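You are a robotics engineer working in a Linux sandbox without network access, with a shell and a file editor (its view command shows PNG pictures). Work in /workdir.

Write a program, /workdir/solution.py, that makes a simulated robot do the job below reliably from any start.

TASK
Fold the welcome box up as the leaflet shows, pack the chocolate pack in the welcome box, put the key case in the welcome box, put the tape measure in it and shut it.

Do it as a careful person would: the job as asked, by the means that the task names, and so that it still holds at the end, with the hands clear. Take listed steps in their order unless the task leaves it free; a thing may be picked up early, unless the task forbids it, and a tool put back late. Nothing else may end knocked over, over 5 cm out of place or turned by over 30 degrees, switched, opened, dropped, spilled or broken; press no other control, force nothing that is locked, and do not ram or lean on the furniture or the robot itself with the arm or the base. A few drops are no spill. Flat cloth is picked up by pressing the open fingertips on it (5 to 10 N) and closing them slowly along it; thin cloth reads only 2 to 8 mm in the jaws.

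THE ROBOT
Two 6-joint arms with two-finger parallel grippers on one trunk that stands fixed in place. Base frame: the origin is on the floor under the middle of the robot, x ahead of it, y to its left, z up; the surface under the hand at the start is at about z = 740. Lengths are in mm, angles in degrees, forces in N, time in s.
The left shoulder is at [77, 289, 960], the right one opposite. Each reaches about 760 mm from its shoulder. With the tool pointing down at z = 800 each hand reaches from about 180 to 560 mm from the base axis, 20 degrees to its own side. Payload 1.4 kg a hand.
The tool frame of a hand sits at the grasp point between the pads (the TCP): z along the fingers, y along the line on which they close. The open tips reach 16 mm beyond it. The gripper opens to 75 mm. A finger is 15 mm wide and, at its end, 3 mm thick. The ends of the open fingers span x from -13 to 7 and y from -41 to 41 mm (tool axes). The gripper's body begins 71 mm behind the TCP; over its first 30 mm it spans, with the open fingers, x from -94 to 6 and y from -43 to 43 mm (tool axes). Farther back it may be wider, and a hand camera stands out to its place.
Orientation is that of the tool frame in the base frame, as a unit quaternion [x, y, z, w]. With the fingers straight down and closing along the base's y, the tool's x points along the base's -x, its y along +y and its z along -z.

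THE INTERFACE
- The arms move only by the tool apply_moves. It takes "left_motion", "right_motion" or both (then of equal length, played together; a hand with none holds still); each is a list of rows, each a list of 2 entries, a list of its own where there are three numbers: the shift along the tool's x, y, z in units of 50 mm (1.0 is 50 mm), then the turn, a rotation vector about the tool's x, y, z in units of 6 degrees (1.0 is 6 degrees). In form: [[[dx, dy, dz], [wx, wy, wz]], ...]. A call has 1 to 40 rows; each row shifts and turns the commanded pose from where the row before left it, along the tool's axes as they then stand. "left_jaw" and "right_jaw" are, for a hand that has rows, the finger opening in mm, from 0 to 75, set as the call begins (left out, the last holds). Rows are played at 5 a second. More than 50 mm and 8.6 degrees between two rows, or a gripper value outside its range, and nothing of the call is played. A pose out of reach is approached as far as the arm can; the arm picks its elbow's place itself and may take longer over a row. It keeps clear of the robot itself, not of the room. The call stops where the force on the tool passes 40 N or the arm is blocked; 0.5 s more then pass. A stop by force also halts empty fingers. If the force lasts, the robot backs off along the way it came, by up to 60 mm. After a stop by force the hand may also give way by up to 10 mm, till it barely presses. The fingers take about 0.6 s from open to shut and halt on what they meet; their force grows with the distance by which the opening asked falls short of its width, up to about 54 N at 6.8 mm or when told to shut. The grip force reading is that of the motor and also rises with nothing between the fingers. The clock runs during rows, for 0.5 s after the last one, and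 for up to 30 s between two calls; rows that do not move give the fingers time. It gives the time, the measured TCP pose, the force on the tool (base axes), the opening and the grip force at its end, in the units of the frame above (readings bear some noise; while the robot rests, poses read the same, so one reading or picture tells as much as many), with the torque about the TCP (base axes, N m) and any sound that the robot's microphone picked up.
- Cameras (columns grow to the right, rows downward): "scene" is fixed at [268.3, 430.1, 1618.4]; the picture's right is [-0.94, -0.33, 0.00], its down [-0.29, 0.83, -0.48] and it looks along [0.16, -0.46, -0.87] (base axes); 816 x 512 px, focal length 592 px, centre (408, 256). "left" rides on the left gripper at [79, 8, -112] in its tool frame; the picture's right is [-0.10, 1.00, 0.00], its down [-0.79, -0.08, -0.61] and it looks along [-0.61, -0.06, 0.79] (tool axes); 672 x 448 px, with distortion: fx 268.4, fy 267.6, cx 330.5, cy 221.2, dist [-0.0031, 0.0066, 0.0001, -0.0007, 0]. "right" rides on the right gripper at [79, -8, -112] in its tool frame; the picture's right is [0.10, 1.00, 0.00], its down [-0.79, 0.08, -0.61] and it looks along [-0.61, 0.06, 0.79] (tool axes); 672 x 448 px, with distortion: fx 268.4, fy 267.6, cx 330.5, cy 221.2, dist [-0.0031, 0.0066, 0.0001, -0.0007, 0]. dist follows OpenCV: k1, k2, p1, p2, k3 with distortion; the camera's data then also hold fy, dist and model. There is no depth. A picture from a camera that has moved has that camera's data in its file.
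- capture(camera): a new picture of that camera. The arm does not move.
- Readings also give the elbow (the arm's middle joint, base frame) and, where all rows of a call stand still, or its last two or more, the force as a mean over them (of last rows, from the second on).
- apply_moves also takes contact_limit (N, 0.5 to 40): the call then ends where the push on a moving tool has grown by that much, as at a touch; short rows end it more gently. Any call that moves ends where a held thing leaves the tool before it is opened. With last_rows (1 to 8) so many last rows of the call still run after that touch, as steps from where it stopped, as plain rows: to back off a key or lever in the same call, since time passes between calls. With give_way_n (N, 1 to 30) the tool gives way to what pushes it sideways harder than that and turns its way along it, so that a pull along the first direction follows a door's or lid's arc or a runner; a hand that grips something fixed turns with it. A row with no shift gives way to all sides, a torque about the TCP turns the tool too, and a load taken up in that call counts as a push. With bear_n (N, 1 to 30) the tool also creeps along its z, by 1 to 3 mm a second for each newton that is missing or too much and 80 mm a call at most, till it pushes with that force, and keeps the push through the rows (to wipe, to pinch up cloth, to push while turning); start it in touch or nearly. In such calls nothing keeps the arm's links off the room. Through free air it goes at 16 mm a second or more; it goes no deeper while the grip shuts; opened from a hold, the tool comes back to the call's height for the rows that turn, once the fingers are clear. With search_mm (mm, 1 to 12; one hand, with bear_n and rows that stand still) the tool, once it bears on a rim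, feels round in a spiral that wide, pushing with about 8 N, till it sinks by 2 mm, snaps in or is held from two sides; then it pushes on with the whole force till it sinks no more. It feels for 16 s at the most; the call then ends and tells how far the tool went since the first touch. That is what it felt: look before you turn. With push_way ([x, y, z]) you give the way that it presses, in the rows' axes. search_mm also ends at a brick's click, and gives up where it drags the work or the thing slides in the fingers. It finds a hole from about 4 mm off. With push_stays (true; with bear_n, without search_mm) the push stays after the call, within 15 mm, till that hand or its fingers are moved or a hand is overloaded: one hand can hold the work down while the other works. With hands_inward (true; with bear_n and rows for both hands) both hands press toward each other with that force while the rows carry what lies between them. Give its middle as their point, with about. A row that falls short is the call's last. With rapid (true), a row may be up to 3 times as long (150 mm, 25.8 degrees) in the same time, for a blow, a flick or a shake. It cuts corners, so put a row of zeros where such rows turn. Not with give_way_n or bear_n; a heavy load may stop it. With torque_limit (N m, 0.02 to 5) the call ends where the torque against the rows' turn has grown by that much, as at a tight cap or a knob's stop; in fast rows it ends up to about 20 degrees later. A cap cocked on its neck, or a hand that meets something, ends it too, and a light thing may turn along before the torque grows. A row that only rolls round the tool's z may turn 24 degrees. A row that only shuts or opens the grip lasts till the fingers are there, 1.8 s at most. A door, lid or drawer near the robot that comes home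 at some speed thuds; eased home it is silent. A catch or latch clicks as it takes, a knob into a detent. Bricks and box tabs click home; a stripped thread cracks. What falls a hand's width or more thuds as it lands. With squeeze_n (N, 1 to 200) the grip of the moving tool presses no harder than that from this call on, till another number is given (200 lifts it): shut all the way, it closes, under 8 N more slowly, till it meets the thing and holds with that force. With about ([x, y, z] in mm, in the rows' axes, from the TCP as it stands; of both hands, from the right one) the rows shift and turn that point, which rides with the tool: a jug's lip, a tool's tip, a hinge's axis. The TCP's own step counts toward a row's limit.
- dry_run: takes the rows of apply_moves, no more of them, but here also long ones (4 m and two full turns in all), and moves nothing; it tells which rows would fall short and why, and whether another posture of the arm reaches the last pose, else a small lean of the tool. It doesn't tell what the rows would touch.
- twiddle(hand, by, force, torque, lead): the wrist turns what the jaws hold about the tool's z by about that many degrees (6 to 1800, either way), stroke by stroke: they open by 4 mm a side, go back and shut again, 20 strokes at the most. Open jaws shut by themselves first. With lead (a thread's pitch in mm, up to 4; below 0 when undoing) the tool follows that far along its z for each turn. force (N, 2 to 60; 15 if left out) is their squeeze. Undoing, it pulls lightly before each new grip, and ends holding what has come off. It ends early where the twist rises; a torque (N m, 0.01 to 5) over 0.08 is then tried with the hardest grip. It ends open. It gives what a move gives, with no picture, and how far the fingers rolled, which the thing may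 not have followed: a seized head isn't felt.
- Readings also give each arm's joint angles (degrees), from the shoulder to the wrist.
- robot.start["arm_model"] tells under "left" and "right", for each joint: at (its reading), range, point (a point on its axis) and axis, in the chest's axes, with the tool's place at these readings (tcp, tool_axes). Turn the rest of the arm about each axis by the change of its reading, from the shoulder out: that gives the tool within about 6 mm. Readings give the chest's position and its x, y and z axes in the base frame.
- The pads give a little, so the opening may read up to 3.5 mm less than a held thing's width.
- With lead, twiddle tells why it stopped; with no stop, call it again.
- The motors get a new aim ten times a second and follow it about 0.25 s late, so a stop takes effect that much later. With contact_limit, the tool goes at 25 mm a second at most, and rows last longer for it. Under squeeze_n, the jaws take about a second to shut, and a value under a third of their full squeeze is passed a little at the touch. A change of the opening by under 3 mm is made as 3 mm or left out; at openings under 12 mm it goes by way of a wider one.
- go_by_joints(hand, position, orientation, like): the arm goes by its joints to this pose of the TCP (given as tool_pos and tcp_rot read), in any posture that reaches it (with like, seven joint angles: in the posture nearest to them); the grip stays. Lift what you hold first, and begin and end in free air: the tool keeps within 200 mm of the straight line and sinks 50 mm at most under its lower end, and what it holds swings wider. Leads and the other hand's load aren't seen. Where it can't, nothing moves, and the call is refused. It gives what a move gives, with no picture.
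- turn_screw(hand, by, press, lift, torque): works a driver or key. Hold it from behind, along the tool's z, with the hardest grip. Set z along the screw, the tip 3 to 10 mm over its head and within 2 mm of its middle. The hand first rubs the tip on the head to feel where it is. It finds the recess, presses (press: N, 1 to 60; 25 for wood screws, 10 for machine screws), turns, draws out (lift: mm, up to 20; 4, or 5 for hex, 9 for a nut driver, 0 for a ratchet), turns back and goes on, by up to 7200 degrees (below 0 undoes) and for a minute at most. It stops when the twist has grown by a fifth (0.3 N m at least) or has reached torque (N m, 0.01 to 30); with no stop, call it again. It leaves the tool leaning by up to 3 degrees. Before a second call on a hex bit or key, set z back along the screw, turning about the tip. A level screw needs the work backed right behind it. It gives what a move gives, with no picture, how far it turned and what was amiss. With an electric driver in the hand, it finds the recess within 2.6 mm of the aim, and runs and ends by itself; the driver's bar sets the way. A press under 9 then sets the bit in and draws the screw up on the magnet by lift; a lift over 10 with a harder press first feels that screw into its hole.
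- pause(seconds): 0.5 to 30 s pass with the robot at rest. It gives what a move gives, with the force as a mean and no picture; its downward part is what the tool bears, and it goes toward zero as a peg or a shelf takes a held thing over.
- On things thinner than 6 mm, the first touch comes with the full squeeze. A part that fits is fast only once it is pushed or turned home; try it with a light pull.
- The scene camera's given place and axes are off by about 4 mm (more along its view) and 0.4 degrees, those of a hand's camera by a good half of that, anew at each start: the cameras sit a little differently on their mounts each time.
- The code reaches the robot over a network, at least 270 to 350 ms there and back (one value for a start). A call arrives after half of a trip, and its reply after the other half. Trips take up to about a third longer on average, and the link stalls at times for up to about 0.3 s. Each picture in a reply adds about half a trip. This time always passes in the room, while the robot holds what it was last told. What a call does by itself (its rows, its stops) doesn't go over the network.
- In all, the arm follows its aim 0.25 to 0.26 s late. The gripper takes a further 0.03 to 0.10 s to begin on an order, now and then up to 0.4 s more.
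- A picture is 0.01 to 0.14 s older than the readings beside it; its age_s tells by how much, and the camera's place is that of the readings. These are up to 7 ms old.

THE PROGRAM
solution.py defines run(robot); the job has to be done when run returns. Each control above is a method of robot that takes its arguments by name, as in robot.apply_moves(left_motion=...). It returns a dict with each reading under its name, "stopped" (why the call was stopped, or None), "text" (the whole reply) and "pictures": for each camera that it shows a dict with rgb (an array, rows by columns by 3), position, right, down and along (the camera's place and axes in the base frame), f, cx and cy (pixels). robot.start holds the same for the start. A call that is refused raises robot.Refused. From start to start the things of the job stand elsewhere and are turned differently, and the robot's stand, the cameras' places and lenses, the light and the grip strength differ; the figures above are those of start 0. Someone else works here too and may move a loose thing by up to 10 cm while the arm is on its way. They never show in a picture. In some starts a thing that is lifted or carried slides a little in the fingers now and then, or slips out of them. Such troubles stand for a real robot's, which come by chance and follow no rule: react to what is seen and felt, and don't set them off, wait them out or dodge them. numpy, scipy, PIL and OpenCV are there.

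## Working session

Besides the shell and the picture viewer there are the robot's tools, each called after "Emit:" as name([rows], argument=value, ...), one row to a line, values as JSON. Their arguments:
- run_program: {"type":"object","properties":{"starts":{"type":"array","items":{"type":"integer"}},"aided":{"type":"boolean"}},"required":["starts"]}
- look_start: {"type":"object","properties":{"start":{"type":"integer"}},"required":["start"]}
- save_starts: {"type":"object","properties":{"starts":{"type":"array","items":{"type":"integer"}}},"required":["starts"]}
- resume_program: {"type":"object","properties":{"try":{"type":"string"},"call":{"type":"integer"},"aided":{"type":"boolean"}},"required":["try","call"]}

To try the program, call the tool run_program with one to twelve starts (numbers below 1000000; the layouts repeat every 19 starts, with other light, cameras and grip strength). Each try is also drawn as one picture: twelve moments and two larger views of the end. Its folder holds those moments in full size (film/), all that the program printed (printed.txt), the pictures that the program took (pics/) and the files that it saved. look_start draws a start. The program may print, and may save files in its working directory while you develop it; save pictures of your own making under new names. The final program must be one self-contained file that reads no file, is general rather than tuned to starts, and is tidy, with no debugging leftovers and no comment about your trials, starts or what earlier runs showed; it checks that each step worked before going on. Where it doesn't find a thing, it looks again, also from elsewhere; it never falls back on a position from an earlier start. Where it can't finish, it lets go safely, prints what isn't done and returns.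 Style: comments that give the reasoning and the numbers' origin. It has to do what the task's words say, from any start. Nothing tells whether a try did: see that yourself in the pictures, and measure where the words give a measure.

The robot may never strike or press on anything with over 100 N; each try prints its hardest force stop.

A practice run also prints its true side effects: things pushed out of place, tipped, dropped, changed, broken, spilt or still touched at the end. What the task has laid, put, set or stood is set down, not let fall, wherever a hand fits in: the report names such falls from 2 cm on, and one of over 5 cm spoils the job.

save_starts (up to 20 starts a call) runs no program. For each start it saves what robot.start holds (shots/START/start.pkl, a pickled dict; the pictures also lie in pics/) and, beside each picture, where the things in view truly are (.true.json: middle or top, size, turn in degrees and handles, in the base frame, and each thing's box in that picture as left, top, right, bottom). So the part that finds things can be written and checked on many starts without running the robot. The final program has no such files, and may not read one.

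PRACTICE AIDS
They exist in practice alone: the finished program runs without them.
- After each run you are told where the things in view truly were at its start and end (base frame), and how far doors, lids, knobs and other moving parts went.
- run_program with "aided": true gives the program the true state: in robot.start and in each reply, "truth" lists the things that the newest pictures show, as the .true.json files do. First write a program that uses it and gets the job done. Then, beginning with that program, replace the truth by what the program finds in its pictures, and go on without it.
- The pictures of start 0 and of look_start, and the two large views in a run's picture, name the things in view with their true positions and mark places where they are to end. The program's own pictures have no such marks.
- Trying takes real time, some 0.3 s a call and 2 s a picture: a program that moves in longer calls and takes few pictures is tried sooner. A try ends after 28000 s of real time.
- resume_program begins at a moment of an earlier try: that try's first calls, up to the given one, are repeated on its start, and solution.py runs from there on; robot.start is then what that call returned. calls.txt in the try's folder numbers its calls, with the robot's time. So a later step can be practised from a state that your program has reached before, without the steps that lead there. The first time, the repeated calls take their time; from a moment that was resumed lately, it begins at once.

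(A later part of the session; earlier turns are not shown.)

```bash
cd /workdir; cat dev/stub.py dev/build.sh dev/lg.sh dev/dbg.py
```

```text
_NAMES = {'front wall': 'front', 'back wall': 'back', 'lid': 'lid', 'tuck flap': 'tuck'}
for _s in HANDS:
    for _a, _b in (('front ear', 'front ear'), ('back ear', 'back ear'), ('outer wall', 'outer'), ('wall top', 'top'), ('inner wall', 'inner'), ('lid wing', 'wing')): _NAMES[_s + ' ' + _a] = _s + ' ' + _b
def known(rig, name): return rig.robot.known.get(name)
def true_place(rig):
    b = known(rig, 'welcome box'); return np.array([*b['centre'][:2], (b['yaw'] + 90 + 180) % 360 - 180])
def gauge(rig):
    if rig.robot.known: rig.gauge = rig.belief.box() @ inv(box_at(true_place(rig))); log('gauge', place_of(rig.belief.box()) - true_place(rig))
def dump(rig, kind, views, **more):
    d = dict(kind=kind, n=rig.robot.n, gauge=getattr(rig, 'gauge', None), known=dict(rig.robot.known), fresh=dict(rig.robot.fresh), angles=dict(rig.angles), place=place_of(rig.belief.box()),
             seen=dict(rig.seen), clicks=dict(rig.clicks), cov=rig.belief.cov[-3:, -3:].copy(), camera=dict(rig.camera), widths={h: rig.width(h) for h in HANDS}, tools={h: rig.where(h) for h in HANDS}, packed=list(rig.packed),
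             pictures=[(v.picture.name, {**{k: x for k, x in v.picture.raw.items() if k != 'rgb'}, 'png': cv2.imencode('.png', v.picture.raw['rgb'])[1]}, v.camera) for v in views], **more)
    pickle.dump(d, open('d%03d_%s.pkl' % (rig.robot.n, kind), 'wb'))
_init = Picture.__init__
def _keep(self, name, data):
    _init(self, name, data); self.raw = data
Picture.__init__ = _keep
def inspected(rig, fit, views):
    dump(rig, 'box', views); a = fit.angles(fit.state); s = '#%d seen %dv q%.2f%s' % (rig.robot.n, len(views), fit.share, '' if fit.sound else '?')
    if rig.robot.known:
        p = fit.state[:3] - place_of(rig.gauge @ box_at(true_place(rig))); p[2] = (p[2] + 90) % 180 - 90
        e = {_ABB[k]: a[v] - known(rig, 'welcome box ' + k)['now'] for k, v in _NAMES.items() if rig.robot.fresh.get('welcome box ' + k, -99) >= rig.robot.n - 2 * len(views) - 1}
        log(s, 'err', vec(p, 1), ' '.join('%s%+d' % (k, round(x)) for k, x in e.items() if abs(x) > 3), '|', truth(rig))
    else: log(s, vec(fit.state[:3]), ' '.join('%s=%d' % (_ABB[k], round(a[v])) for k, v in _NAMES.items() if abs(a[v]) > 2))
def noted(rig, view, name, place, fit, least):
    t = known(rig, name); e = ''
    if place is None or fit < 0.45: return
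    if t and hasattr(rig, 'gauge'):
        e = place - place_of(rig.gauge @ box_at([*t['centre'][:2], t['yaw']])); m = 90 if name[0] == 't' else 180; e[2] = (e[2] + m / 2) % m - m / 2
    if least != 0.75 or len(e) and fit >= least and abs(e).max() > 8: log('   #%d %s %s fit %.2f at %s err %s' % (rig.robot.n, view.picture.name, name, fit, vec(place), vec(e)))
def mark(rig, what):
    checkpoint(rig, '%03d' % rig.robot.n)
def run(robot):
    rig = restore(robot) if 'CKPT' in globals() else Rig(Counting(robot))
    try: job(rig)
    except (GiveUp, Snag) as e: log('GAVE UP', repr(e)); print('gave up', e)
    except Exception: log(traceback.format_exc()); raise
    log('end', truth(rig), 't', rig.reply['time_s'])
#!/bin/bash
# build.sh experiment.py [checkpoint.pkl ...]
cd /workdir
cat dev/p/*.py dev/dbg.py $1 > solution.py; shift
if [ -n "$1" ]; then echo "CKPT = []" >> solution.py; for c in "$@"; do echo "CKPT.append('$(base64 -w0 $c)')" >> solution.py; done; fi
python3 -m py_compile solution.py
#!/bin/bash
# lg.sh run-prefix [pattern] : short log
cd /workdir; for d in runs/$1*; do echo "== $d"; grep -v "^sight\|camera shift" $d/log.txt | grep "${2:-.}" | sed -E 's/ (L|R)(fe|be)=(8[3-9]|9[0-9])//g; s/ t0$//; s/,74[12] / /; s/; the commanded pose is now the measured one//; s/ \(the readings are from after the stop\)//; s/STOPPED stopped in/STOP/' | cut -c1-${3:-160}; done


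import pickle, base64, time, traceback
np.set_printoptions(precision=1, suppress=True, linewidth=200)
_LOG = open('log.txt', 'w')
def log(*a):
    print(*a, file=_LOG); _LOG.flush()
class Counting:
    def __init__(s, robot, n=0):
        s._r, s.n, s.start, s.Refused, s.truth, s.calls = robot, n, robot.start, robot.Refused, robot.start.get('truth'), []
        s.known = {t['name']: t for t in s.truth or []}; s.fresh = dict.fromkeys(s.known, n)
    def __getattr__(s, name):
        f = getattr(s._r, name)
        def call(**kw):
            s.n += 1
            r = f(**kw)
            s.truth = r.get('truth') or s.truth
            for t in r.get('truth') or []: s.known[t['name']] = t; s.fresh[t['name']] = s.n
            if r.get('stopped'): log('   #%d STOPPED' % s.n, r['stopped'], r['left_force'], r['right_force'])
            ex = [l for l in r['text'].split('\n') if not l.startswith(('time_s', 'left_', 'right_', 'left joints', 'right joints', 'chest', 'taken', 'truth', 'stopped', 'stops so far'))]
            if ex and name != 'capture': log('   #%d' % s.n, ex)
            return r
        return call
_ABB = {'front wall': 'F', 'back wall': 'B', 'lid': 'lid', 'tuck flap': 'tuck'}
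for _s in ('left', 'right'):
    for _a, _b in (('front ear', 'fe'), ('back ear', 'be'), ('outer wall', 'o'), ('wall top', 't'), ('inner wall', 'i'), ('lid wing', 'w')): _ABB[_s + ' ' + _a] = _s[0].upper() + _b
def truth(rig):
    tr = rig.robot.truth or []
    d = {_ABB[t['name'][12:]]: round(t['now']) for t in tr if 'now' in t}
    b = [t for t in tr if t['name'] == 'welcome box']
    return ' '.join('%s=%d' % (k, d[k]) for k in _ABB.values() if k in d and d[k] != 0) + (' box %d,%d,%d y%d t%d' % (*b[0]['centre'], b[0]['yaw'] + 90, b[0].get('tilt', 0)) if b else '')
def vec(v, n=0): return '(' + ','.join('%.*f' % (n, x) for x in v).replace('-0,', '0,') + ')'
def state(rig, label='', hands=HANDS):
    B = inv(rig.belief.box()); s = ''
    for h in hands:
        w = carry(B @ rig.where(h), TIP); g = carry(B @ rig.goal[h], TIP)
        s += ' %s %s d%s F%s' % (h[0].upper(), vec(w), vec(w - g), vec(B[:3, :3] @ rig.load(h), 1))
    if rig.holder: s += ' H%s' % vec(rig.force(rig.holder))
    log('#%d %s%s | %s' % (rig.robot.n, label, s, truth(rig)))
def snap(rig, label, *cams):
    for c in cams or ('scene',):
        r = rig.robot.capture(camera=c)['pictures'][c]
        cv2.imwrite('s%03d_%s_%s.png' % (rig.robot.n, label, c[0]), r['rgb'][..., ::-1])
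    state(rig, label)
def checkpoint(rig, name, extra=None):
    d = {k: v for k, v in rig.__dict__.items() if k not in ('robot', 'reply', 'arms', 'belief', 'room')}
    if hasattr(rig, 'room'): d['_room'] = {k: v for k, v in rig.room.__dict__.items() if k != 'rig'}
    d['reply'] = {k: v for k, v in rig.reply.items() if k not in ('pictures', 'truth')}
    pickle.dump(dict(d=d, arms={h: a.__dict__ for h, a in rig.arms.items()}, belief=rig.belief.__dict__, n=rig.robot.n, extra=extra, known=rig.robot.known), open('ck_%s.pkl' % name, 'wb'))
def restore(robot):
    c = min((pickle.loads(base64.b64decode(k)) for k in CKPT), key=lambda c: abs(c['d']['reply']['time_s'] - robot.start['time_s']) + abs(np.array(c['d']['reply']['left_tool_pos']) - robot.start['left_tool_pos']).sum()); rig = Rig.__new__(Rig); rig.__dict__.update(c['d'])
    rig.robot = Counting(robot, c['n']); rig.arms = {}
    rig.robot.known = {**c.get('known', {}), **rig.robot.known}; rig.robot.fresh = {**dict.fromkeys(rig.robot.known, 0), **rig.robot.fresh}
    for h, a in c['arms'].items():
        rig.arms[h] = Arm.__new__(Arm); rig.arms[h].__dict__.update(a)
    rig.belief = Belief(); rig.belief.__dict__.update(c['belief']); rig.extra = c['extra']
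    if not isinstance(rig.clicks, dict):
        rig.clicks = rig.__dict__.pop('locked'); rig.rolling = 'left'; rig.__dict__.setdefault('seen', dict(rig.angles))
        x, _, yaw = rig.begun; ahead = max(400.0, x - 45)
        rig._room = dict(nearest=max(300.0, x - 70), turned=np.array([ahead, 0, 90 if yaw > 0 else -90]), home=np.array([ahead + 5, 0, 0]))
    if hasattr(rig, '_room'): rig.room = Workspace.__new__(Workspace); rig.room.__dict__.update(rig._room, rig=rig)
    rig.__dict__.setdefault('bearing', dict.fromkeys(HANDS, TIP)); rig.room.__dict__.setdefault('failed', {n: [] for n in ITEMS})
    for a in rig.arms.values(): a.limits[2, 0] = 36
    if not hasattr(rig, 'push'): rig.push = {h: np.zeros(3) for h in HANDS}
    return rig
def true_angles(rig):
    return {t['name'][12:].replace(' wall', '').replace(' flap', '').replace('wall top', 'top').replace('lid wing', 'wing'): t['now'] for t in rig.robot.truth if 'now' in t}
def true_box(rig):
    b = [t for t in rig.robot.truth if t['name'] == 'welcome box'][0]
    return pose([*b['centre'][:2], TABLE], turn([0, 0, b['yaw'] + 90]))
```

```bash
cd /workdir; ls runs | tail -8; dev/build.sh dev/stub.py runs/066_start0/ck_242.pkl runs/066_start3/ck_209.pkl runs/066_start1/ck_194.pkl runs/066_start8/ck_199.pkl runs/066_start8/ck_342.pkl runs/066_start1/ck_292.pkl runs/066_start8/ck_259.pkl; cat dev/p/85_items.py
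```

```text
063_start1
064_start1
065_start1
066_start0
066_start1
066_start3
066_start8
067_start0


# ---------------------------------------------------------------- the things to be packed

def item_outline(name, place):
    return item_corners(name, place)[:, :2]


def note_items(rig, view, least):
    """Note where a view shows things on the table whose outline fits at least so well. Gives their names."""
    seen = set()
    for name in ITEMS:
        if name not in rig.packed:
            place, fit = locate_item(view.picture, view.camera, name)
            if fit >= least:
                rig.items[name] = place
                seen.add(name)
            noted(rig, view, name, place, fit, least)  # dev
    return seen


# Tips, yaw and pitch from which a hand looks over the far, the near and the outer part of its half of the table.
OVERVIEWS = [((370, 300, 260), 0, 14), ((280, 300, 260), 0, 0), ((340, 450, 260), 20, 14), ((420, 220, 280), -10, 28)]


def find_items(rig, *names):
    """Look for things: from where the cameras are, then from one overview after another."""
    missing = set(names)
    hands = sorted(HANDS, key=lambda hand: -SIDE[hand] * sum(rig.items[name][1] for name in names if name in rig.items))
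    for figures in (None, *OVERVIEWS):
        if figures:
            rig.travel({hand: rig.eased(hand, pose(TABLE * UP) @ sided(hand, *figures)) for hand in HANDS},
                       jaws=dict.fromkeys(HANDS, 75), wait=1)
        for camera in (*hands, "scene") if figures else (hands[0], "scene"):
            # The best false match, on the leaflet's print, fits by 0.47; a thing in full view by 0.7 or more.
            missing -= note_items(rig, rig.view(camera), 0.62)
            if not missing:
                return
    raise GiveUp("finding the " + " and the ".join(sorted(missing)))


def shows_inside(rig, view, name):
    """How much of a thing's colour a view shows within the box's rim, as a share of the thing's whole face."""
    shape, B = view.picture.blue.shape, rig.belief.box()
    rim = carry(B, [[u, v, WALL] for u in (-HALF_DEPTH, HALF_DEPTH) for v in (-95, 95)])
    face = item_corners(name, place_of(B) + [0, 0, 90], [CARD + THICKNESS * (len(rig.packed) + 1)])
    rim, face = (silhouette(view.picture, view.camera, corners, shape) for corners in (rim, face))
    colour = cv2.morphologyEx((item_evidence(view.picture, view.camera, name) > 0).astype(np.uint8), cv2.MORPH_OPEN, np.ones((3, 3)))
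    return colour[rim].sum() / max(face.sum(), 1)


def check_packed(rig, name):
    """Look whether the thing lies in the box; if not, where else."""
    shares = [shows_inside(rig, view, name) for view in inspect(rig)[:2]]
    log('inside', name, np.round(shares, 2).tolist(), known(rig, name))  # dev
    if min(shares) > 0.25:
        rig.packed.append(name)
        rig.items.pop(name, None)
    else:
        find_items(rig, name)


def grip_at(point, yaw, pitch):
    return resting(point, attitude(yaw, pitch))


def off_shelf(T):
    """How far camera, gripper and wrist stay from the shelf that bears the arms, which reaches x = 160 and z = 919."""
    points = carry(T, [[79, 0, -112], [-94, 0, -86], [0, 0, -150], [0, 0, -230]])
    return (np.hypot(np.maximum(points[:, 0] - 160, 0), np.maximum(points[:, 2] - 919, 0)) - [30, 25, 55, 55]).min()


def choose_grip(rig, name, place, failed):
    """The hand, yaw and pitch that take the thing across its width with the least lean; None if it is out of reach."""
    length, width = ITEMS[name][:2]
    hand = "left" if place[1] > rig.belief.box()[1, 3] else "right"
    poses = panel_poses(rig.angles)
    points, _, owners = edge_points(PANELS, 15, True)
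    card = carry(rig.belief.box(), [carry(poses[owner], point) for point, owner in zip(points, owners)])
    best = (-np.inf, None)
    for pitch in (0, 10, 20, 30, 40):
        for yaw in (place[2] + np.arange(0, 360, 90 if length == width else 180) + 180) % 360 - 180:
            low, high = (grip_at([*place[:2], TABLE + z], yaw, pitch) for z in (3, 60))
            room = min(rig.posture(hand, low)[1], rig.posture(hand, high)[1], off_shelf(low) / 2, 16)
            # The corners of the gripper's body and the camera have to stay off the box.
            body = carry(low, [[x, y, -70] for x in (-94, -45, 6) for y in (-60, 60)] + [[90, 0, -115]])
            clear = min(np.linalg.norm(body[:, None] - card, axis=2).min(), 35)
            again = sum((abs(yaw - y) < 30) * (1 + (pitch == p)) for _, y, p in failed)
            worth = room - abs(pitch - 10) / 10 + clear / 4 - 5 * again
            if room > 3 and worth > best[0]:
                best = (worth, (hand, yaw, pitch))
    return best[1]


def rake(rig, name, place, to):
    """Pull a thing that lies too far out toward `to`, with the half open fingers set down behind it."""
    hand = "left" if place[1] > rig.belief.box()[1, 3] else "right"
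    way = unit(np.r_[place[:2] - to, 0])
    behind = ((item_outline(name, place) - place[:2]) @ way[:2]).max()
    yaw, stroke = np.degrees(np.arctan2(way[1], way[0])), np.linalg.norm(place[:2] - to)

    def fork(distance, height):
        return grip_at([*(place[:2] + distance * way[:2]), TABLE + height], yaw, pitch)

    for pitch in range(20, 61, 5):
        if min(rig.posture(hand, fork(behind + 32, z))[1] for z in (3, 45)) > 5:
            break
    rig.travel({hand: [rig.eased(hand, fork(0, 130)), fork(behind + 32, 45)]}, jaws={hand: 28})
    rig.move({hand: [fork(behind + 32, 4), fork(behind + 8 - stroke, 4), fork(behind + 22 - stroke, 6)]}, 70)
    rig.move({hand: fork(behind + 22 - stroke, 60)})
    rig.travel({hand: rig.eased(hand, fork(-stroke, 150))})


def pick(rig, name, room):
    """Take a thing and lift it by 3 cm. Gives the hand and its pitch."""
    width, squeeze = ITEMS[name][1:3]
    for _ in range(6):
        before = rig.items[name]
        grip = choose_grip(rig, name, before, room.failed[name])
        if grip is None:
            rake(rig, name, before, room.spot(name))
            find_items(rig, name)
            continue
        hand, yaw, pitch = grip
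        hover = grip_at([*before[:2], TABLE + 60], yaw, pitch)
        far = np.linalg.norm(gap(rig.goal[hand], hover)[:3]) > 40 or np.linalg.norm(gap(rig.goal[hand], hover)[3:]) > 30
        rig.travel({hand: [rig.eased(hand, pose(60 * UP) @ hover)] * int(far) + [hover]}, jaws={hand: 75}, wait=1)
        # The thing may have been moved meanwhile, so it only counts as found when it is seen from right above.
        if name not in note_items(rig, rig.view(hand), 0.72):
            rig.travel({hand: rig.eased(hand, pose(120 * UP) @ hover)})
            find_items(rig, name)
            continue
        place, step = rig.items[name], 90 if ITEMS[name][0] == width else 180
        yaw += (place[2] - yaw + step / 2) % step - step / 2
        if np.linalg.norm(place[:2] - before[:2]) < 20 and abs(yaw - grip[1]) < 15:
            break
    else:
        raise Snag(f"the {name} could not be reached")
    room.failed[name].append(grip)
    rig.move({hand: grip_at([*place[:2], TABLE + 26], yaw, pitch)})
    rig.settle(hand, within=1.2)
    rig.move({hand: grip_at([*place[:2], TABLE + 3], yaw, pitch)}, 60)
    rig.move({hand: rig.goal[hand]}, jaws={hand: 0}, wait=12, squeeze_n=squeeze)
    state(rig, 'grip %.1f %.1f' % (rig.width(hand), rig.reply[hand + '_grip_force']), [hand])  # dev
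    if abs(rig.width(hand) - width + 1) > 5:
        raise Snag(f"the fingers missed the {name}")
    rig.move({hand: pose(27 * UP) @ rig.goal[hand]}, 80, holding=True)
    check_held(rig, hand, name)
    room.failed[name].clear()
    return hand, pitch


def check_held(rig, hand, name):
    if rig.width(hand) < ITEMS[name][1] - 7:
        raise Snag(f"the {name} slipped out of the fingers")


def set_down(rig, hand, name, T, rise):
    """Lower the held thing from just above T until it lies, let it go and rise."""
    rig.settle(hand, within=1.2)
    check_held(rig, hand, name)
    rig.move({hand: pose(-2 * UP) @ T}, 30)
    state(rig, 'down', [hand])  # dev
    rig.move({}, jaws={hand: ITEMS[name][1] + 9}, wait=3)
    rig.move({hand: [pose(20 * UP) @ T, rig.eased(hand, pose(rise * UP) @ T)]}, squeeze_n=200)


class Workspace:
    """Where the box is folded, and a map of the table that tells how far each place is from all that is yet to be swept."""

    CELL, CORNER = 4.0, np.array([0.0, -800.0])

    def __init__(self, rig):
        self.rig, self.failed = rig, {name: [] for name in ITEMS}      # the grips that did not get a thing up
        x, _, yaw = place_of(rig.belief.box())
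        # The arms fold best about 400 mm ahead; a blank that lies farther out is a sign of a table that begins farther out.
        ahead, self.nearest = max(400.0, x - 45), max(300.0, x - 70)
        self.turned, self.home = np.array([ahead, 0, 90 if yaw > 0 else -90]), np.array([ahead + 5, 0, 0])

    def swept(self):
        """Outlines of what the card and the fingers that lift its flaps will still cover of the table."""
        def drawn(place, lines):
            return [carry(box_at(place), [[*p[:2], 0] for p in line])[:, :2] for line in lines]

        rig, here = self.rig, place_of(self.rig.belief.box())
        outlines = drawn(here, [[(-70, -115), (70, -115), (70, 115), (-70, 115)]])
        if rig.angles["front"] < 40:
            outlines += drawn(self.turned, [[(300, -45), (365, -45), (365, 45), (300, 45)]])
            for place in swing_places(here, self.turned):
                outlines += drawn(place, [line for *_, line in PANELS.values()])
            here = self.turned
        for hand in HANDS:
            if rig.angles[hand + " outer"] < 35:
                outlines += drawn(self.home, [[(u, v * SIDE[hand]) for u, v in ((-45, 0), (45, 0), (45, 305), (-45, 305))]])
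                for place in np.linspace(here, self.home, 10):
                    outlines += drawn(place, [PANELS[f"{hand} {panel}"][3] for panel in ("outer", "top", "inner")])
        return outlines

    def distances(self, outlines):
        free = np.ones((250, 400), np.uint8)
        for outline in outlines:
            cv2.fillConvexPoly(free, cv2.convexHull(np.round((outline - self.CORNER) / self.CELL).astype(np.int32)[:, ::-1].copy()), 0)
        return self.CELL * cv2.distanceTransform(free, cv2.DIST_L2, 5)

    def in_the_way(self, margin):
        room = self.distances(self.swept())
        return [name for name, place in self.rig.items.items()
                if (room[self.distances([item_outline(name, place)]) == 0] < margin).any()]

    def spot(self, name):
        """The nearest place that is clear for this thing and within easy reach."""
        place = self.rig.items[name]
        others = [item_outline(other, p) for other, p in self.rig.items.items() if other != name]
        x, y = self.CELL * np.mgrid[:250, :400] + self.CORNER[:, None, None]
        room = np.minimum(self.distances(self.swept()), self.distances(others) - 12) - np.hypot(*ITEMS[name][:2]) / 2
        reach = np.hypot(x - 60, y - 300 * np.sign(place[1] - self.rig.belief.box()[1, 3]))
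        lack = np.maximum(22 - room, 0) + np.maximum(reach - 450, 0) + np.maximum(self.nearest - x, 0)
        best = np.unravel_index((np.hypot(x - place[0], y - place[1]) + 20 * lack).argmin(), x.shape)
        return np.array([x[best], y[best]])


def bring(rig, hand, name, stops, T, rise):
    """Carry a thing by way of `stops` and set it down at T. After a snag it is put back rather than let fall."""
    taken = pose(-27 * UP) @ rig.goal[hand]
    if taken[0, 3] < 295:       # away from the shelf first, or the camera would swing into it
        stops = [pose([300 - taken[0, 3], 0, 0]) @ rig.goal[hand]] + stops
    try:
        carry_level(rig, hand, stops)
        set_down(rig, hand, name, T, rise)
    except Snag:
        if abs(rig.width(hand) - ITEMS[name][1] + 1) < 5:
            up = max(TABLE + 96 - rig.tip(hand)[2], 0)
            carry_level(rig, hand, [pose(up * UP) @ rig.goal[hand], pose(93 * UP) @ taken, pose(10 * UP) @ taken])
            set_down(rig, hand, name, taken, 130)
        raise


def set_aside(rig, name, room):
    """Move a thing out of the blank's way, carrying it low."""
    hand, pitch = pick(rig, name, room)
    spot = room.spot(name)
    yaw = np.degrees(np.arctan2(spot[1] - 300 * SIDE[hand], spot[0] - 60)) - 30 * SIDE[hand]
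    T = grip_at([*spot, TABLE + 3], yaw, pitch)
    bring(rig, hand, name, [pose(27 * UP) @ T, pose(10 * UP) @ T], T, 130)
    rig.move({}, jaws={hand: 75}, wait=1)


def carry_level(rig, hand, stops):
    """Carry a thing by way of these poses; the hand only turns about the upright, and never through its blind side."""
    path, last = [], rig.goal[hand]
    for T in stops:
        was, now = [(np.degrees(np.arctan2(-P[0, 1], P[1, 1])) + 40 * SIDE[hand] + 180) % 360 for P in (last, T)]
        for t in (0.25, 0.5, 0.75, 1):
            path.append(rig.eased(hand, tip_at((1 - t) * carry(last, TIP) + t * carry(T, TIP),
                                               turn(t * (now - was) * UP) @ last[:3, :3]), 2))
        last = T
    rig.move({hand: path}, 130, holding=True)


def pack(rig, name, room):
    """Lay a thing along the middle of the box, on top of those that are in it."""
    hand, pitch = pick(rig, name, room)

    def over(v, z):
        return grip_at(carry(rig.belief.box(), [4, v * SIDE[hand], z]), place_of(rig.belief.box())[2] - 90 * SIDE[hand], pitch)

    # The thing is brought low to the box's side and lifted only there, so that it would not fall far.
    beside = np.clip(carry(inv(rig.belief.box()), rig.tip(hand))[1] * SIDE[hand], 185, 200)
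    height = CARD + THICKNESS * len(rig.packed) + 3
    bring(rig, hand, name, [over(beside, 32), over(beside - 10, 96), over(0, 96), over(0, height + 14)], over(0, height), 105 - height)
```

```bash
cd /workdir; cat dev/p/90_lid.py
```

```text
# ---------------------------------------------------------------- the lid

def tuck_frame(lid, tuck):
    return lid_frame(lid) @ pose([0, 0, LID], turn([0, -tuck, 0]))


def both(function):
    return {hand: function(hand) for hand in HANDS}


def open_lid(rig):
    """Bend the lid back, out of the way of the hands that pack."""
    hand, other = HANDS

    def holder(z):
        return floor_holder(rig, other, z)

    def against(lid):
        return inbox(rig, hand, carry(lid_frame(lid), [-7, 50, 100]), 0, 40, 78)

    rig.travel({other: holder(110), hand: inbox(rig, hand, (-20, 120, 180), 0, 40, 78)}, jaws=dict.fromkeys(HANDS, 0))
    rig.move({other: holder(15), hand: against(rig.angles["lid"] + 15)})
    rig.hold_down(other, holder(5), 15)
    angles = np.linspace(rig.angles["lid"], -50, 5)
    rig.angles["lid"] = -22
    rig.move({hand: [against(a) for a in angles]}, 100, push={hand: [box_vector(rig, hand, 2 * lid_frame(a)[:3, 0]) for a in angles]})
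    rig.wait(8)
    rig.move({hand: [against(a) for a in (-30, -10, 10)]}, push={hand: np.zeros((3, 3))})
    rig.let_up()
    rig.move({other: [holder(20), holder(120)], hand: [against(10), inbox(rig, hand, (-10, 150, 180), 0, 30, 78)]}, 160)
    rig.belief.box_moved(4, 2)


def swing_wings(rig):
    """Pinch both wings and fold them in. The hands' pulls cancel, so the box needs no holding."""
    lid = rig.angles["lid"]
    begin = both(lambda hand: rig.angles[hand + " wing"] + 8)

    def wing(hand, angle, lid, *place):
        return on_wing(rig, hand, angle, lid, 90, *place)

    rig.travel(both(lambda h: wing(h, begin[h], lid, 90, 70)), jaws=dict.fromkeys(HANDS, 50))
    rig.move(both(lambda h: wing(h, begin[h], lid)), 80)
    rig.move({}, jaws=dict.fromkeys(HANDS, 0), wait=4)
    state(rig, 'pinch %.1f %.1f' % (rig.width('left'), rig.width('right')))  # dev
    if min(rig.width(hand) for hand in HANDS) < 1:
        raise Snag("the fingers missed a wing")
    rig.angles.update({"lid": 3, "left wing": 52, "right wing": 52})
    rig.move(both(lambda h: [wing(h, a, lid) for a in np.linspace(begin[h], 98, 7)[1:]]), 140, push=dict.fromkeys(HANDS, -2 * UP))
    # The lid is brought upright on the way, where the next step reaches it best.
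    rig.move(both(lambda h: [wing(h, 98, a) for a in np.linspace(lid, 16, 4)[1:]]), 80, push=dict.fromkeys(HANDS, -3 * UP))
    state(rig, 'up')  # dev
    rig.wait(7)
    rig.move(both(lambda h: [wing(h, a, 6) for a in (85, 70, 55)]), 150, push=dict.fromkeys(HANDS, np.zeros(3)))
    rig.move({}, jaws=dict.fromkeys(HANDS, 24), wait=2)
    rig.move(both(lambda h: wing(h, 55, 6, 80, 70)))
    rig.belief.box_moved(5, 3)


def clamp_wings(rig):
    """Squeeze each wing almost flat against the lid between the jaws, so that it then stands square."""
    lid = rig.angles["lid"]

    def clamp(hand, depth, opening, space, yaw, lid=lid):
        """The tips `depth` past the lid's side edge, the rear finger `space` behind the lid."""
        middle = space - opening / 2
        point = (depth * sind(yaw) + middle * cosd(yaw), 92.5 - depth * cosd(yaw) + middle * sind(yaw), 64)
        return rig.belief.box() @ lid_frame(lid) @ sided(hand, point, yaw - 90, 57)

    rig.travel(both(lambda h: clamp(h, -70, 46, 0, 10)), jaws=dict.fromkeys(HANDS, 46))
    rig.move(both(lambda h: clamp(h, -45, 46, 12, -10)))
    rig.move(both(lambda h: [clamp(h, -10, 46, 12, -10), clamp(h, 12, 46, 12, -10), clamp(h, 32, 46, 8, -2)]), 60)
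    state(rig, 'in')  # dev
    rig.angles.update({"lid": 8, "left wing": 90, "right wing": 90})
    for opening in (36, 28, 20):
        rig.move(both(lambda h: clamp(h, 32, opening, 2, 0)), 60, jaws=dict.fromkeys(HANDS, opening), wait=2)
    rig.move(both(lambda h: clamp(h, 32, 20, 2, 0, 12)), 100)
    state(rig, 'clamped')  # dev
    rig.wait(SET_TIME)
    rig.move(both(lambda h: clamp(h, 32, 40, 5, 0, 10)), jaws=dict.fromkeys(HANDS, 40), wait=2)
    rig.move(both(lambda h: [clamp(h, -15, 40, 5, 0, 10), clamp(h, -60, 40, 0, 0, 10)]), 80)
    rig.belief.box_moved(5, 3)


def crease_tuck(rig):
    """Fold the tuck flap. The lid is leant back as the flap comes down, or the wrist could not follow it."""
    hand, other = HANDS
    lid, tuck = rig.angles["lid"], rig.angles["tuck"]

    def on_tuck(lid, tuck, v=60.0, radius=33.0):
        return rig.belief.box() @ tuck_frame(lid, tuck) @ sided(hand, (0, v, radius), -90, 36)

    rig.travel({other: on_front(rig, other, 90, 105), hand: on_tuck(lid, tuck, 125, 75)}, jaws={other: 30, hand: 50})
    rig.move({other: on_front(rig, other, 90), hand: on_tuck(lid, tuck)}, 100)
    rig.move({}, jaws=dict.fromkeys(HANDS, 0), wait=4)
    state(rig, 'pinch %.1f %.1f' % (rig.width('left'), rig.width('right')))  # dev
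    if min(rig.width(h) for h in HANDS) < 1:
        raise Snag("the fingers missed the tuck flap or the front wall")
    rig.angles.update(lid=-2, tuck=46)
    stations = [s for s in ((9, 20), (2, 40), (-6, 60), (-15, 80), (-24, 100)) if s[1] > tuck + 8]
    rig.move({hand: [on_tuck(*s) for s in stations]}, 100)
    state(rig, 'creased')  # dev
    rig.wait(8)
    rig.move({hand: [on_tuck(-15, 80), on_tuck(-4, 62)]}, 140)
    rig.move({}, jaws={hand: 30, other: 24}, wait=2)
    rig.move({hand: on_tuck(-4, 62, 125, 75), other: on_front(rig, other, 90, 110)})
    rig.belief.box_moved(4, 2)


def shut_lid(rig):
    """Close the lid with the open jaws astride the tuck's crease: one finger keeps the flap bent in while the other
    brings the lid down. The second hand stands behind the back wall, or the box would slide away."""
    hand, other = HANDS

    def fork(point, opening, tilt, finger):
        """The front (-1) or rear (1) fingertip on `point`, the line of the jaws rising by `tilt` toward the back."""
        middle = point - finger * opening / 2 * np.array([cosd(tilt), 0, sind(tilt)])
        return inbox(rig, hand, (middle[0], 10, middle[2] + 3.5), -90, 40, 90 + tilt)

    def on_tuck(lid, tuck, opening, radius=34.0, off=2.0):
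        return fork(carry(tuck_frame(lid, tuck), [off, 0, radius]), opening, 15, -1)

    def on_lid(lid, off=1.5):
        return fork(carry(lid_frame(lid), [off, 0, 65]), 75, 10, 1)

    def press(lid, tuck, newtons):
        return box_vector(rig, hand, -newtons * tuck_frame(lid, tuck)[:3, 0])

    def backstop(u, v, z):
        return rig.belief.box() @ pose([u, 0, z], turn([0, 15, 0])) @ sided(other, (0, v, 0), -80, 45)

    def resist():
        return box_vector(rig, other, (np.clip(rig.firmer(other) @ rig.belief.box()[:3, 0], -7, 0), 0, 0))

    begin = np.array([rig.angles["lid"], rig.angles["tuck"]])
    rig.travel({hand: [inbox(rig, hand, (0, 140, 270), -90, 50), on_tuck(*begin, 60, 30, 35)],
                other: [backstop(70, 200, 140)]}, jaws={hand: 60, other: 0})
    stations = np.linspace([*begin, 0], [43, 68, 2.6], 5)
    rig.angles.update(lid=90, tuck=90)
    rig.move({hand: [on_tuck(*s[:2], 60) for s in stations]}, 70, push={hand: [press(*s) for s in stations]})
    state(rig, 'half', [hand])  # dev
    rig.move({other: [backstop(80, 120, 70), backstop(80, 10, 58), backstop(67, 10, 58)]})
    rig.move({hand: [on_tuck(44, 85, 60), on_tuck(45, 100, 60)]}, 60,
             push={hand: [press(44, 85, 3.5), press(45, 100, 4.5)], other: box_vector(rig, other, (-3, 0, 0))})
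    state(rig, '100')  # dev
    # The flap's end clears the front wall at a lid angle of 54 to 58 degrees if it is bent by 108 or more.
    for lid, tuck, radius, opening, extra in ((46, 111, 34, 60, (0.8, 0, 0)), (48, 112, 34, 46, (0, 0, 0)), (56, 111, 34, 43, (0, 0, -0.5)),
                                              (63, 111, 32, 43, (0, 0, -0.5)), (70, 109, 29, 43, (0, 0, -0.5))):
        rig.move({hand: on_tuck(lid, tuck, opening, radius)}, 50, jaws={hand: opening}, wait=1,
                 push={hand: rig.firmer(hand) + box_vector(rig, hand, extra), other: resist()})
        state(rig, str((lid, tuck)))  # dev
    rig.move({hand: on_lid(70)}, 50, jaws={hand: 75}, push={hand: -4 * UP, other: np.zeros(3)}, wait=1)
    rig.move({hand: [on_lid(a) for a in (76, 83, 90)]}, 60, push={hand: [-6 * UP] * 3})
    rig.move({}, push={hand: -14 * UP})
    state(rig, 'pressed')  # dev
    rig.wait(SET_TIME)
    rig.move({}, push={hand: np.zeros(3)})
    rig.move({hand: on_lid(90, 70), other: backstop(88, 70, 90)}, 80)
    rig.belief.box_moved(6, 4)
```

Emit:
resume_program(try="066_start0", call=242, aided=true)

```text
start 0: the program ran to its end; ended at 995 s after 191 calls; force stops 1, the hardest at 64 N; side effects: none; picture: runs/068_start0/film.png
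truly, at the start (base frame, mm): welcome box middle [377.0, -37.0, 741.0], turned -113.0 degrees; chocolate pack middle [398.0, -338.0, 748.0], turned -22.0 degrees; welcome box inside top [381.0, -38.0, 743.0], turned -113.0 degrees; key case middle [340.0, 260.0, 748.0], turned -136.0 degrees; tape measure middle [578.0, 116.0, 748.0], turned 88.0 degrees; welcome box right outer wall middle [324.0, -164.0, 741.0], turned to -0.0 degrees (shut 90.0, open 0.0); welcome box right front ear middle [243.0, -117.0, 741.0], turned to -0.0 degrees (shut 90.0, open 0.0); welcome box right wall top middle [309.0, -199.0, 741.0], turned to 0.0 degrees (shut 90.0, open 0.0); welcome box right inner wall middle [294.0, -233.0, 741.0], turned to 0.0 degrees (shut 90.0, open 0.0); welcome box left front ear middle [341.0, 116.0, 741.0], turned to -0.0 degrees (shut 90.0, open 0.0); welcome box right back ear middle [413.0, -189.0, 741.0], turned to 0.0 degrees (shut 90.0, open 0.0); welcome box front wall middle [291.0, 0.0, 741.0], turned to 0.0 degrees (shut 90.0, open 0.0); welcome box back wall middle [464.0, -73.0, 741.0], turned to -0.0 degrees (shut 90.0, open 0.0); welcome box left outer wall middle [431.0, 90.0, 741.0], turned to -0.0 degrees (shut 90.0, open 0.0); welcome box left wall top middle [445.0, 125.0, 741.0], turned to 0.0 degrees (shut 90.0, open 0.0); welcome box left inner wall middle [460.0, 160.0, 741.0], turned to 0.0 degrees (shut 90.0, open 0.0)
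truly, at the end (base frame, mm): welcome box middle [426.0, 2.0, 741.0], turned -94.0 degrees; chocolate pack middle [400.0, -448.0, 748.0], turned 5.0 degrees; welcome box inside top [430.0, 2.0, 743.0], turned -94.0 degrees; key case middle [319.0, 347.0, 748.0], turned 161.0 degrees; tape measure middle [515.0, 293.0, 748.0], turned 59.0 degrees; welcome box right lid wing middle [488.0, -120.0, 868.0], turned to 10.2 degrees (shut 90.0, open 0.0); welcome box left lid wing middle [510.0, 114.0, 867.0], turned to -0.0 degrees (shut 90.0, open 0.0); welcome box left wall top middle [434.0, 102.0, 812.0], turned to 69.4 degrees (shut 90.0, open 0.0); welcome box right inner wall middle [410.0, -210.0, 742.0], turned to -0.0 degrees (shut 90.0, open 0.0); welcome box left front ear middle [398.0, 105.0, 777.0], turned to 89.5 degrees (shut 90.0, open 0.0); welcome box right front ear middle [383.0, -96.0, 777.0], turned to 86.7 degrees (shut 90.0, open 0.0); welcome box right wall top middle [413.0, -173.0, 742.0], turned to 0.0 degrees (shut 90.0, open 0.0); welcome box left outer wall middle [434.0, 105.0, 776.0], turned to 89.9 degrees (shut 90.0, open 0.0); welcome box left inner wall middle [434.0, 98.0, 779.0], turned to 109.2 degrees (shut 90.0, open 0.0); welcome box right back ear middle [455.0, -101.0, 777.0], turned to 87.1 degrees (shut 90.0, open 0.0); welcome box right outer wall middle [416.0, -135.0, 742.0], turned to 0.0 degrees (shut 90.0, open 0.0)
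truly, parts that move: welcome box right outer wall turns from 90 (shut) to 0 (open) degrees: -0 at the start, -0 to 0.2 on the way, 0 at the end; welcome box right front ear turns from 90 (shut) to 0 (open) degrees: -0 at the start, -19.2 to 146.7 on the way, 86.7 at the end; welcome box right wall top turns from 90 (shut) to 0 (open) degrees: 0 at the start, 0 to 0.1 on the way, 0 at the end; welcome box right inner wall turns from 90 (shut) to 0 (open) degrees: 0 at the start, 0 to 0 on the way, -0 at the end; welcome box left front ear turns from 90 (shut) to 0 (open) degrees: -0 at the start, -19.2 to 148 on the way, 89.5 at the end; welcome box right back ear turns from 90 (shut) to 0 (open) degrees: 0 at the start, -22.4 to 147.3 on the way, 87.1 at the end; welcome box front wall turns from 90 (shut) to 0 (open) degrees: 0 at the start, 0 to 143.4 on the way, 84.9 at the end; welcome box back wall turns from 90 (shut) to 0 (open) degrees: -0 at the start, -0 to 144.6 on the way, 83.9 at the end
gave up rolling the left side wall
```

```bash
cd /workdir; dev/lg.sh 068 . 200 | head -90
```

```text
== runs/068_start0
>> rolling the left side wall
#253 thrust L (-4,224,3) d(0,-5,0) F(-0.1,-5.9,0.8) H(-1,-3,20) | F=86 B=85 box 419,4 y-1
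#254 lifted L (-4,211,54) d(0,-10,5) F(0.2,-5.5,-0.9) H(-1,-4,19) | F=86 B=85 Lo=4 Lt=19 Li=15 box 419,4 y-1
#256 let go L (-5,253,52) d(-1,2,-1) F(0.1,-0.9,-0.9) H(-1,-1,19) | F=86 B=85 lid=-2 Lt=6 Li=2 Rw=10 box 419,4 y-1
#258 under L (-3,214,35) d(1,2,-2) F(0.3,-0.5,0.5) H(0,0,19) | F=86 B=85 Lo=3 Lt=8 Li=4 box 419,4 y-1
#259 pinch 2.2 L (-3,217,36) d(1,-2,2) F(-0.4,0.8,0.0) H(0,0,19) | F=86 B=85 Lo=8 Lt=15 Li=10 box 419,5 y-1
#260 swung L (-4,111,121) d(0,4,-1) F(-0.1,-2.4,2.5) H(0,0,17) | F=86 B=84 Lo=87 Lt=1 Li=-5 box 418,6 y-1
#266 behind L (-6,216,55) d(-2,-1,0) F(0.1,0.5,0.5) H(0,1,18) | F=86 B=84 Lo=47 Lt=6 box 419,6 y-1
#267 roll L (-8,115,99) d(-4,2,-1) F(2.3,-4.2,-4.5) H(0,0,20) | F=86 B=84 Lo=90 Lt=15 Li=8 box 419,6 y-1
#268 roll L (-8,91,77) d(-4,-1,-2) F(0.6,-0.8,-3.0) H(0,0,19) | F=86 B=84 Lo=90 Lt=54 Li=15 box 419,6 y-1
#269 roll 90 L (-9,83,68) d(-5,2,-4) F(-0.3,-0.7,-1.6) H(0,1,20) | F=86 B=84 Lo=90 Lt=76 Li=14 box 419,6 y-1
#270 roll 105 L (-6,79,59) d(-8,-2,-4) F(0.6,-0.3,-1.6) H(-1,0,18) | F=86 B=84 Lo=90 Lt=88 Li=16 box 419,6 y-1
#271 roll 120 L (1,79,48) d(-10,-3,-5) F(0.9,0.0,-1.1) H(0,0,20) | F=86 B=84 Lo=90 Lt=91 Li=28 box 419,6 y-1
#272 roll 135 L (11,83,36) d(-11,-1,-6) F(1.5,-0.3,-2.0) H(-1,0,19) | F=86 B=85 Lo=90 Lt=93 Li=43 box 419,6 y-1
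#273 roll 150 L (23,89,25) d(-11,1,-9) F(2.0,-0.7,-3.6) H(0,-1,19) | F=86 B=85 Lo=89 Lt=94 Li=60 box 419,6 y-1
   #276 STOP row 2 (left hand): the held thing left the tool [-0.8, 0.3, -1.0] [0.0, 0.5, 0.8]
#279 firm 8.6 21.7 L (33,99,24) d(-1,0,4) F(1.9,-0.4,-2.4) H(1,1,14) | F=86 B=85 Lo=90 Lt=70 Li=110 box 422,3 y-2
#281 squeezed 8.6 21.2 L (32,98,21) d(-2,-1,4) F(3.1,-0.2,-8.2) H(-1,0,14) | F=86 B=85 Lo=90 Lt=70 Li=110 box 422,3 y-2
#282 open L (30,100,19) d(-4,1,2) F(3.7,-0.4,-8.5) H(0,0,15) | F=86 B=85 Lo=90 Lt=69 Li=109 box 422,3 y-2
#284 firm 8.6 33.9 L (33,99,22) d(-1,0,2) F(0.8,-0.3,-0.4) H(0,0,14) | F=86 B=85 Lo=90 Lt=70 Li=110 box 422,4 y-2
#286 squeezed 8.6 34.3 L (31,98,18) d(-3,-1,1) F(1.3,0.4,-7.6) H(0,1,13) | F=86 B=85 Lo=90 Lt=70 Li=110 box 422,4 y-2
#287 open L (30,97,17) d(-4,-2,-0) F(1.5,0.5,-7.6) H(0,0,14) | F=86 B=85 Lo=90 Lt=69 Li=109 box 422,4 y-2
#289 firm 8.6 37.3 L (33,100,22) d(-1,1,2) F(0.9,-0.3,-1.0) H(0,0,16) | F=86 B=85 Lo=90 Lt=70 Li=110 box 422,4 y-2
#291 squeezed 8.6 37.9 L (29,98,16) d(-5,-1,-1) F(1.2,0.8,-10.2) H(1,0,13) | F=86 B=85 Lo=90 Lt=70 Li=110 box 422,4 y-2
#292 open L (29,96,16) d(-5,-3,-1) F(0.6,1.2,-9.3) H(0,0,14) | F=86 B=85 Lo=90 Lt=70 Li=109 box 422,4 y-2
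#294 pressed L (27,94,14) d(-7,-5,-3) F(1.4,1.6,-12.5) H(0,1,14) | F=86 B=85 Lo=90 Lt=70 Li=109 box 422,4 y-2
#306 seen 4v q0.94? err (0.2,-0.2,-0.6) Lbe-10 Lt-12 Li-15 Rt+4 | lid=-3 tuck=-1 Lo=90 Lt=69 Li=109 Rw=10 box 422,4 y-2
>> rolling the left side wall
#313 raised L (-6,85,85) d(-2,-2,1) F(0.8,-2.8,-0.8) H(0,0,21) | F=86 B=85 Lo=90 Lt=69 Li=110 box 422,4 y-2
#314 roll 90 L (-15,82,62) d(-11,2,-9) F(0.1,-0.2,-0.1) H(-1,0,21) | F=86 B=85 Lo=90 Lt=69 Li=109 box 422,4 y-2
#315 roll 105 L (-9,81,53) d(-11,1,-9) F(-0.5,0.1,0.8) H(0,0,20) | F=86 B=85 Lo=90 Lt=69 Li=109 box 422,4 y-2
#316 roll 120 L (1,82,43) d(-10,0,-10) F(-1.5,0.3,2.6) H(-1,0,20) | F=86 B=85 Lo=90 Lt=69 Li=109 box 422,4 y-2
#317 roll 135 L (9,85,30) d(-13,1,-12) F(-0.6,0.2,0.4) H(0,0,20) | F=86 B=85 Lo=90 Lt=69 Li=109 box 422,4 y-2
#318 roll 150 L (20,89,20) d(-14,1,-13) F(0.1,-0.1,-0.1) H(-1,0,20) | F=86 B=85 Lo=88 Lt=69 Li=88 box 422,4 y-2
#323 firm 14.4 15.0 L (32,97,21) d(-2,-2,1) F(2.3,-0.2,-2.1) H(1,1,14) | F=85 B=85 Lo=90 Lt=70 Li=103 box 423,3 y-3
#325 squeezed 14.0 3.9 L (30,97,18) d(-4,-2,1) F(1.6,0.3,-5.4) H(0,1,13) | F=85 B=85 Lo=90 Lt=70 Li=104 box 423,3 y-3
#326 open L (31,98,18) d(-3,-1,1) F(1.7,0.2,-6.0) H(0,-1,15) | F=85 B=84 Lo=90 Lt=69 Li=106 box 423,3 y-3
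#328 firm 8.6 33.3 L (33,100,22) d(-1,1,2) F(-0.2,-0.1,0.2) H(0,0,14) | F=85 B=84 Lo=90 Lt=70 Li=110 box 423,3 y-3
#330 squeezed 8.6 32.8 L (30,99,17) d(-4,0,0) F(0.3,0.5,-6.8) H(1,0,13) | F=85 B=84 Lo=90 Lt=70 Li=110 box 423,3 y-3
#331 open L (30,96,17) d(-4,-3,0) F(0.4,0.9,-6.8) H(0,0,13) | F=85 B=84 Lo=90 Lt=70 Li=109 box 423,3 y-3
#333 firm 8.6 37.9 L (34,100,22) d(0,1,2) F(0.2,-0.2,-0.4) H(0,-1,14) | F=85 B=84 Lo=90 Lt=70 Li=110 box 423,3 y-3
#335 squeezed 8.6 37.7 L (30,99,16) d(-4,0,-1) F(-0.1,0.9,-8.5) H(0,1,13) | F=85 B=84 Lo=90 Lt=70 Li=110 box 423,3 y-3
#336 open L (30,96,16) d(-4,-3,-1) F(1.1,0.9,-10.3) H(0,0,12) | F=85 B=84 Lo=90 Lt=70 Li=109 box 423,3 y-3
#338 pressed L (28,94,14) d(-6,-5,-3) F(0.6,1.7,-11.0) H(0,0,13) | F=85 B=84 Lo=90 Lt=70 Li=109 box 423,3 y-3
#348 seen 4v q0.94? err (-0.2,0.6,0.2) Lbe-10 Lt-10 Li-15 Rt+4 | lid=-3 tuck=-1 Lo=90 Lt=69 Li=109 Rw=10 box 423,3 y-3
>> rolling the left side wall
#355 raised L (-5,85,86) d(-1,-2,2) F(-0.3,-1.9,-0.6) H(-1,-2,21) | F=85 B=84 Lo=90 Lt=69 Li=110 box 423,3 y-3
#356 roll 90 L (-13,85,62) d(-9,4,-10) F(-0.2,-0.8,0.0) H(-1,0,19) | F=85 B=84 Lo=78 Lt=53 Li=64 box 423,3 y-3
#357 roll 105 L (-10,83,53) d(-12,3,-10) F(-0.6,-0.2,1.3) H(-2,-1,22) | F=85 B=84 Lo=81 Lt=53 Li=68 box 423,3 y-3
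#358 roll 120 L (-1,83,46) d(-12,1,-7) F(2.4,-1.0,-3.3) H(-1,0,20) | F=85 B=85 Lo=85 Lt=58 Li=72 box 423,3 y-3
#359 roll 135 L (11,87,43) d(-11,3,1) F(6.5,-2.3,-8.9) H(-1,-1,21) | F=85 B=84 Lo=86 Lt=61 Li=75 box 424,3 y-3
#360 roll 150 L (22,89,21) d(-12,1,-12) F(0.8,-0.3,-1.8) H(-1,-2,21) | F=85 B=84 Lo=88 Lt=72 Li=85 box 425,3 y-4
#365 firm 13.7 14.2 L (32,96,21) d(-2,-3,1) F(0.1,0.5,0.6) H(0,0,12) | F=85 B=84 Lo=90 Lt=70 Li=105 box 425,3 y-4
#367 squeezed 8.6 25.5 L (31,98,18) d(-3,-1,1) F(-0.1,0.5,-3.3) H(0,1,13) | F=85 B=84 Lo=90 Lt=70 Li=110 box 425,3 y-4
#368 open L (30,97,18) d(-4,-2,1) F(-0.5,0.8,-2.5) H(0,-1,14) | F=85 B=84 Lo=90 Lt=69 Li=109 box 425,3 y-4
#370 firm 8.6 37.4 L (34,99,22) d(0,0,2) F(-1.1,0.2,1.9) H(-1,-1,14) | F=85 B=84 Lo=90 Lt=70 Li=110 box 425,3 y-4
#372 squeezed 8.6 37.2 L (31,98,17) d(-3,-1,0) F(0.4,0.6,-6.8) H(0,0,14) | F=85 B=84 Lo=90 Lt=70 Li=110 box 425,3 y-4
#373 open L (31,96,17) d(-3,-3,-0) F(-0.1,1.0,-5.9) H(-1,0,14) | F=85 B=84 Lo=90 Lt=70 Li=109 box 425,3 y-4
#375 firm 8.6 37.2 L (34,98,22) d(0,-1,2) F(0.9,-0.1,-0.8) H(-2,-1,15) | F=85 B=84 Lo=90 Lt=69 Li=111 box 426,3 y-4
#377 squeezed 8.6 37.3 L (30,97,16) d(-4,-2,-1) F(0.5,0.8,-9.2) H(1,0,13) | F=85 B=84 Lo=90 Lt=69 Li=111 box 426,3 y-4
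#378 open L (30,95,16) d(-4,-4,-1) F(-0.2,1.3,-8.2) H(0,0,15) | F=85 B=84 Lo=90 Lt=70 Li=109 box 426,3 y-4
#380 pressed L (28,93,14) d(-6,-6,-3) F(0.9,1.6,-11.5) H(0,-1,14) | F=85 B=84 Lo=90 Lt=70 Li=109 box 426,3 y-4
#390 seen 4v q0.94? err (-0.5,-0.4,-0.3) Lfe+4 Lbe-11 Lt-11 Li-16 Rt+4 | lid=-3 tuck=-1 Lo=90 Lt=69 Li=109 Rw=10 box 426,3 y-4
>> rolling the left side wall
#397 raised L (-5,85,85) d(-1,-2,1) F(-0.4,-1.6,-0.3) H(-1,-1,21) | F=85 B=84 Lo=90 Lt=69 Li=110 box 426,3 y-4
#398 roll 90 L (-15,81,62) d(-11,1,-9) F(0.3,-0.2,-0.0) H(-1,0,21) | F=85 B=84 Lo=90 Lt=69 Li=109 box 426,3 y-4
#399 roll 105 L (-8,81,53) d(-10,1,-10) F(-1.1,0.2,1.9) H(-1,-1,21) | F=85 B=84 Lo=90 Lt=69 Li=109 box 426,3 y-4
#400 roll 120 L (0,82,43) d(-11,0,-10) F(-1.3,0.2,2.6) H(-1,0,21) | F=85 B=84 Lo=90 Lt=69 Li=109 box 426,3 y-4
#401 roll 135 L (10,85,31) d(-12,1,-12) F(-0.3,-0.1,1.0) H(-1,0,21) | F=85 B=84 Lo=90 Lt=69 Li=109 box 426,3 y-4
#402 roll 150 L (19,89,21) d(-15,1,-13) F(1.3,-0.5,-0.9) H(-1,0,21) | F=85 B=84 Lo=88 Lt=68 Li=89 box 426,3 y-4
#407 firm 8.6 22.6 L (33,100,21) d(-1,1,1) F(-0.5,0.0,0.6) H(-2,-2,17) | F=85 B=84 Lo=90 Lt=69 Li=111 box 426,2 y-4
#409 squeezed 8.6 23.1 L (31,99,19) d(-3,0,2) F(0.6,0.3,-4.5) H(-2,0,14) | F=85 B=84 Lo=90 Lt=70 Li=110 box 426,2 y-4
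#410 open L (31,98,18) d(-3,-1,1) F(0.6,0.4,-4.7) H(-1,-1,15) | F=85 B=84 Lo=90 Lt=69 Li=109 box 426,2 y-4
#412 firm 8.6 38.1 L (33,99,22) d(-1,0,2) F(1.2,-0.3,-1.1) H(-2,0,16) | F=85 B=84 Lo=90 Lt=70 Li=110 box 426,2 y-4
#414 squeezed 8.6 37.5 L (31,98,17) d(-3,-1,0) F(1.4,0.3,-8.1) H(0,0,15) | F=85 B=84 Lo=90 Lt=70 Li=110 box 426,2 y-4
#415 open L (31,96,17) d(-3,-3,0) F(0.7,0.7,-7.1) H(-2,-1,16) | F=85 B=84 Lo=90 Lt=70 Li=109 box 426,2 y-4
#417 firm 8.6 37.4 L (33,100,22) d(-1,1,2) F(1.3,-0.4,-0.8) H(-2,-1,15) | F=85 B=84 Lo=90 Lt=69 Li=111 box 426,2 y-4
#419 squeezed 8.6 38.0 L (29,98,16) d(-5,-1,-1) F(0.7,0.7,-9.0) H(0,0,14) | F=85 B=84 Lo=90 Lt=69 Li=111 box 426,2 y-4
#420 open L (29,96,16) d(-5,-3,-1) F(0.8,1.0,-9.2) H(-1,0,16) | F=85 B=84 Lo=90 Lt=70 Li=109 box 426,2 y-4
#422 pressed L (27,94,14) d(-7,-5,-3) F(2.8,1.1,-13.7) H(-1,-1,15) | F=85 B=84 Lo=90 Lt=70 Li=109 box 426,2 y-4
#432 seen 4v q0.93? err (0.2,0.3,-0.5) Lfe+5 Lbe-11 Lt-10 Li-15 Rt+4 | lid=-3 tuck=-1 Lo=90 Lt=69 Li=109 Rw=10 box 426,2 y-4
GAVE UP GiveUp('rolling the left side wall')
end Lo=90 Lt=69 Li=109 Rw=10 box 426,2 y-4 t0 t 995.0
```

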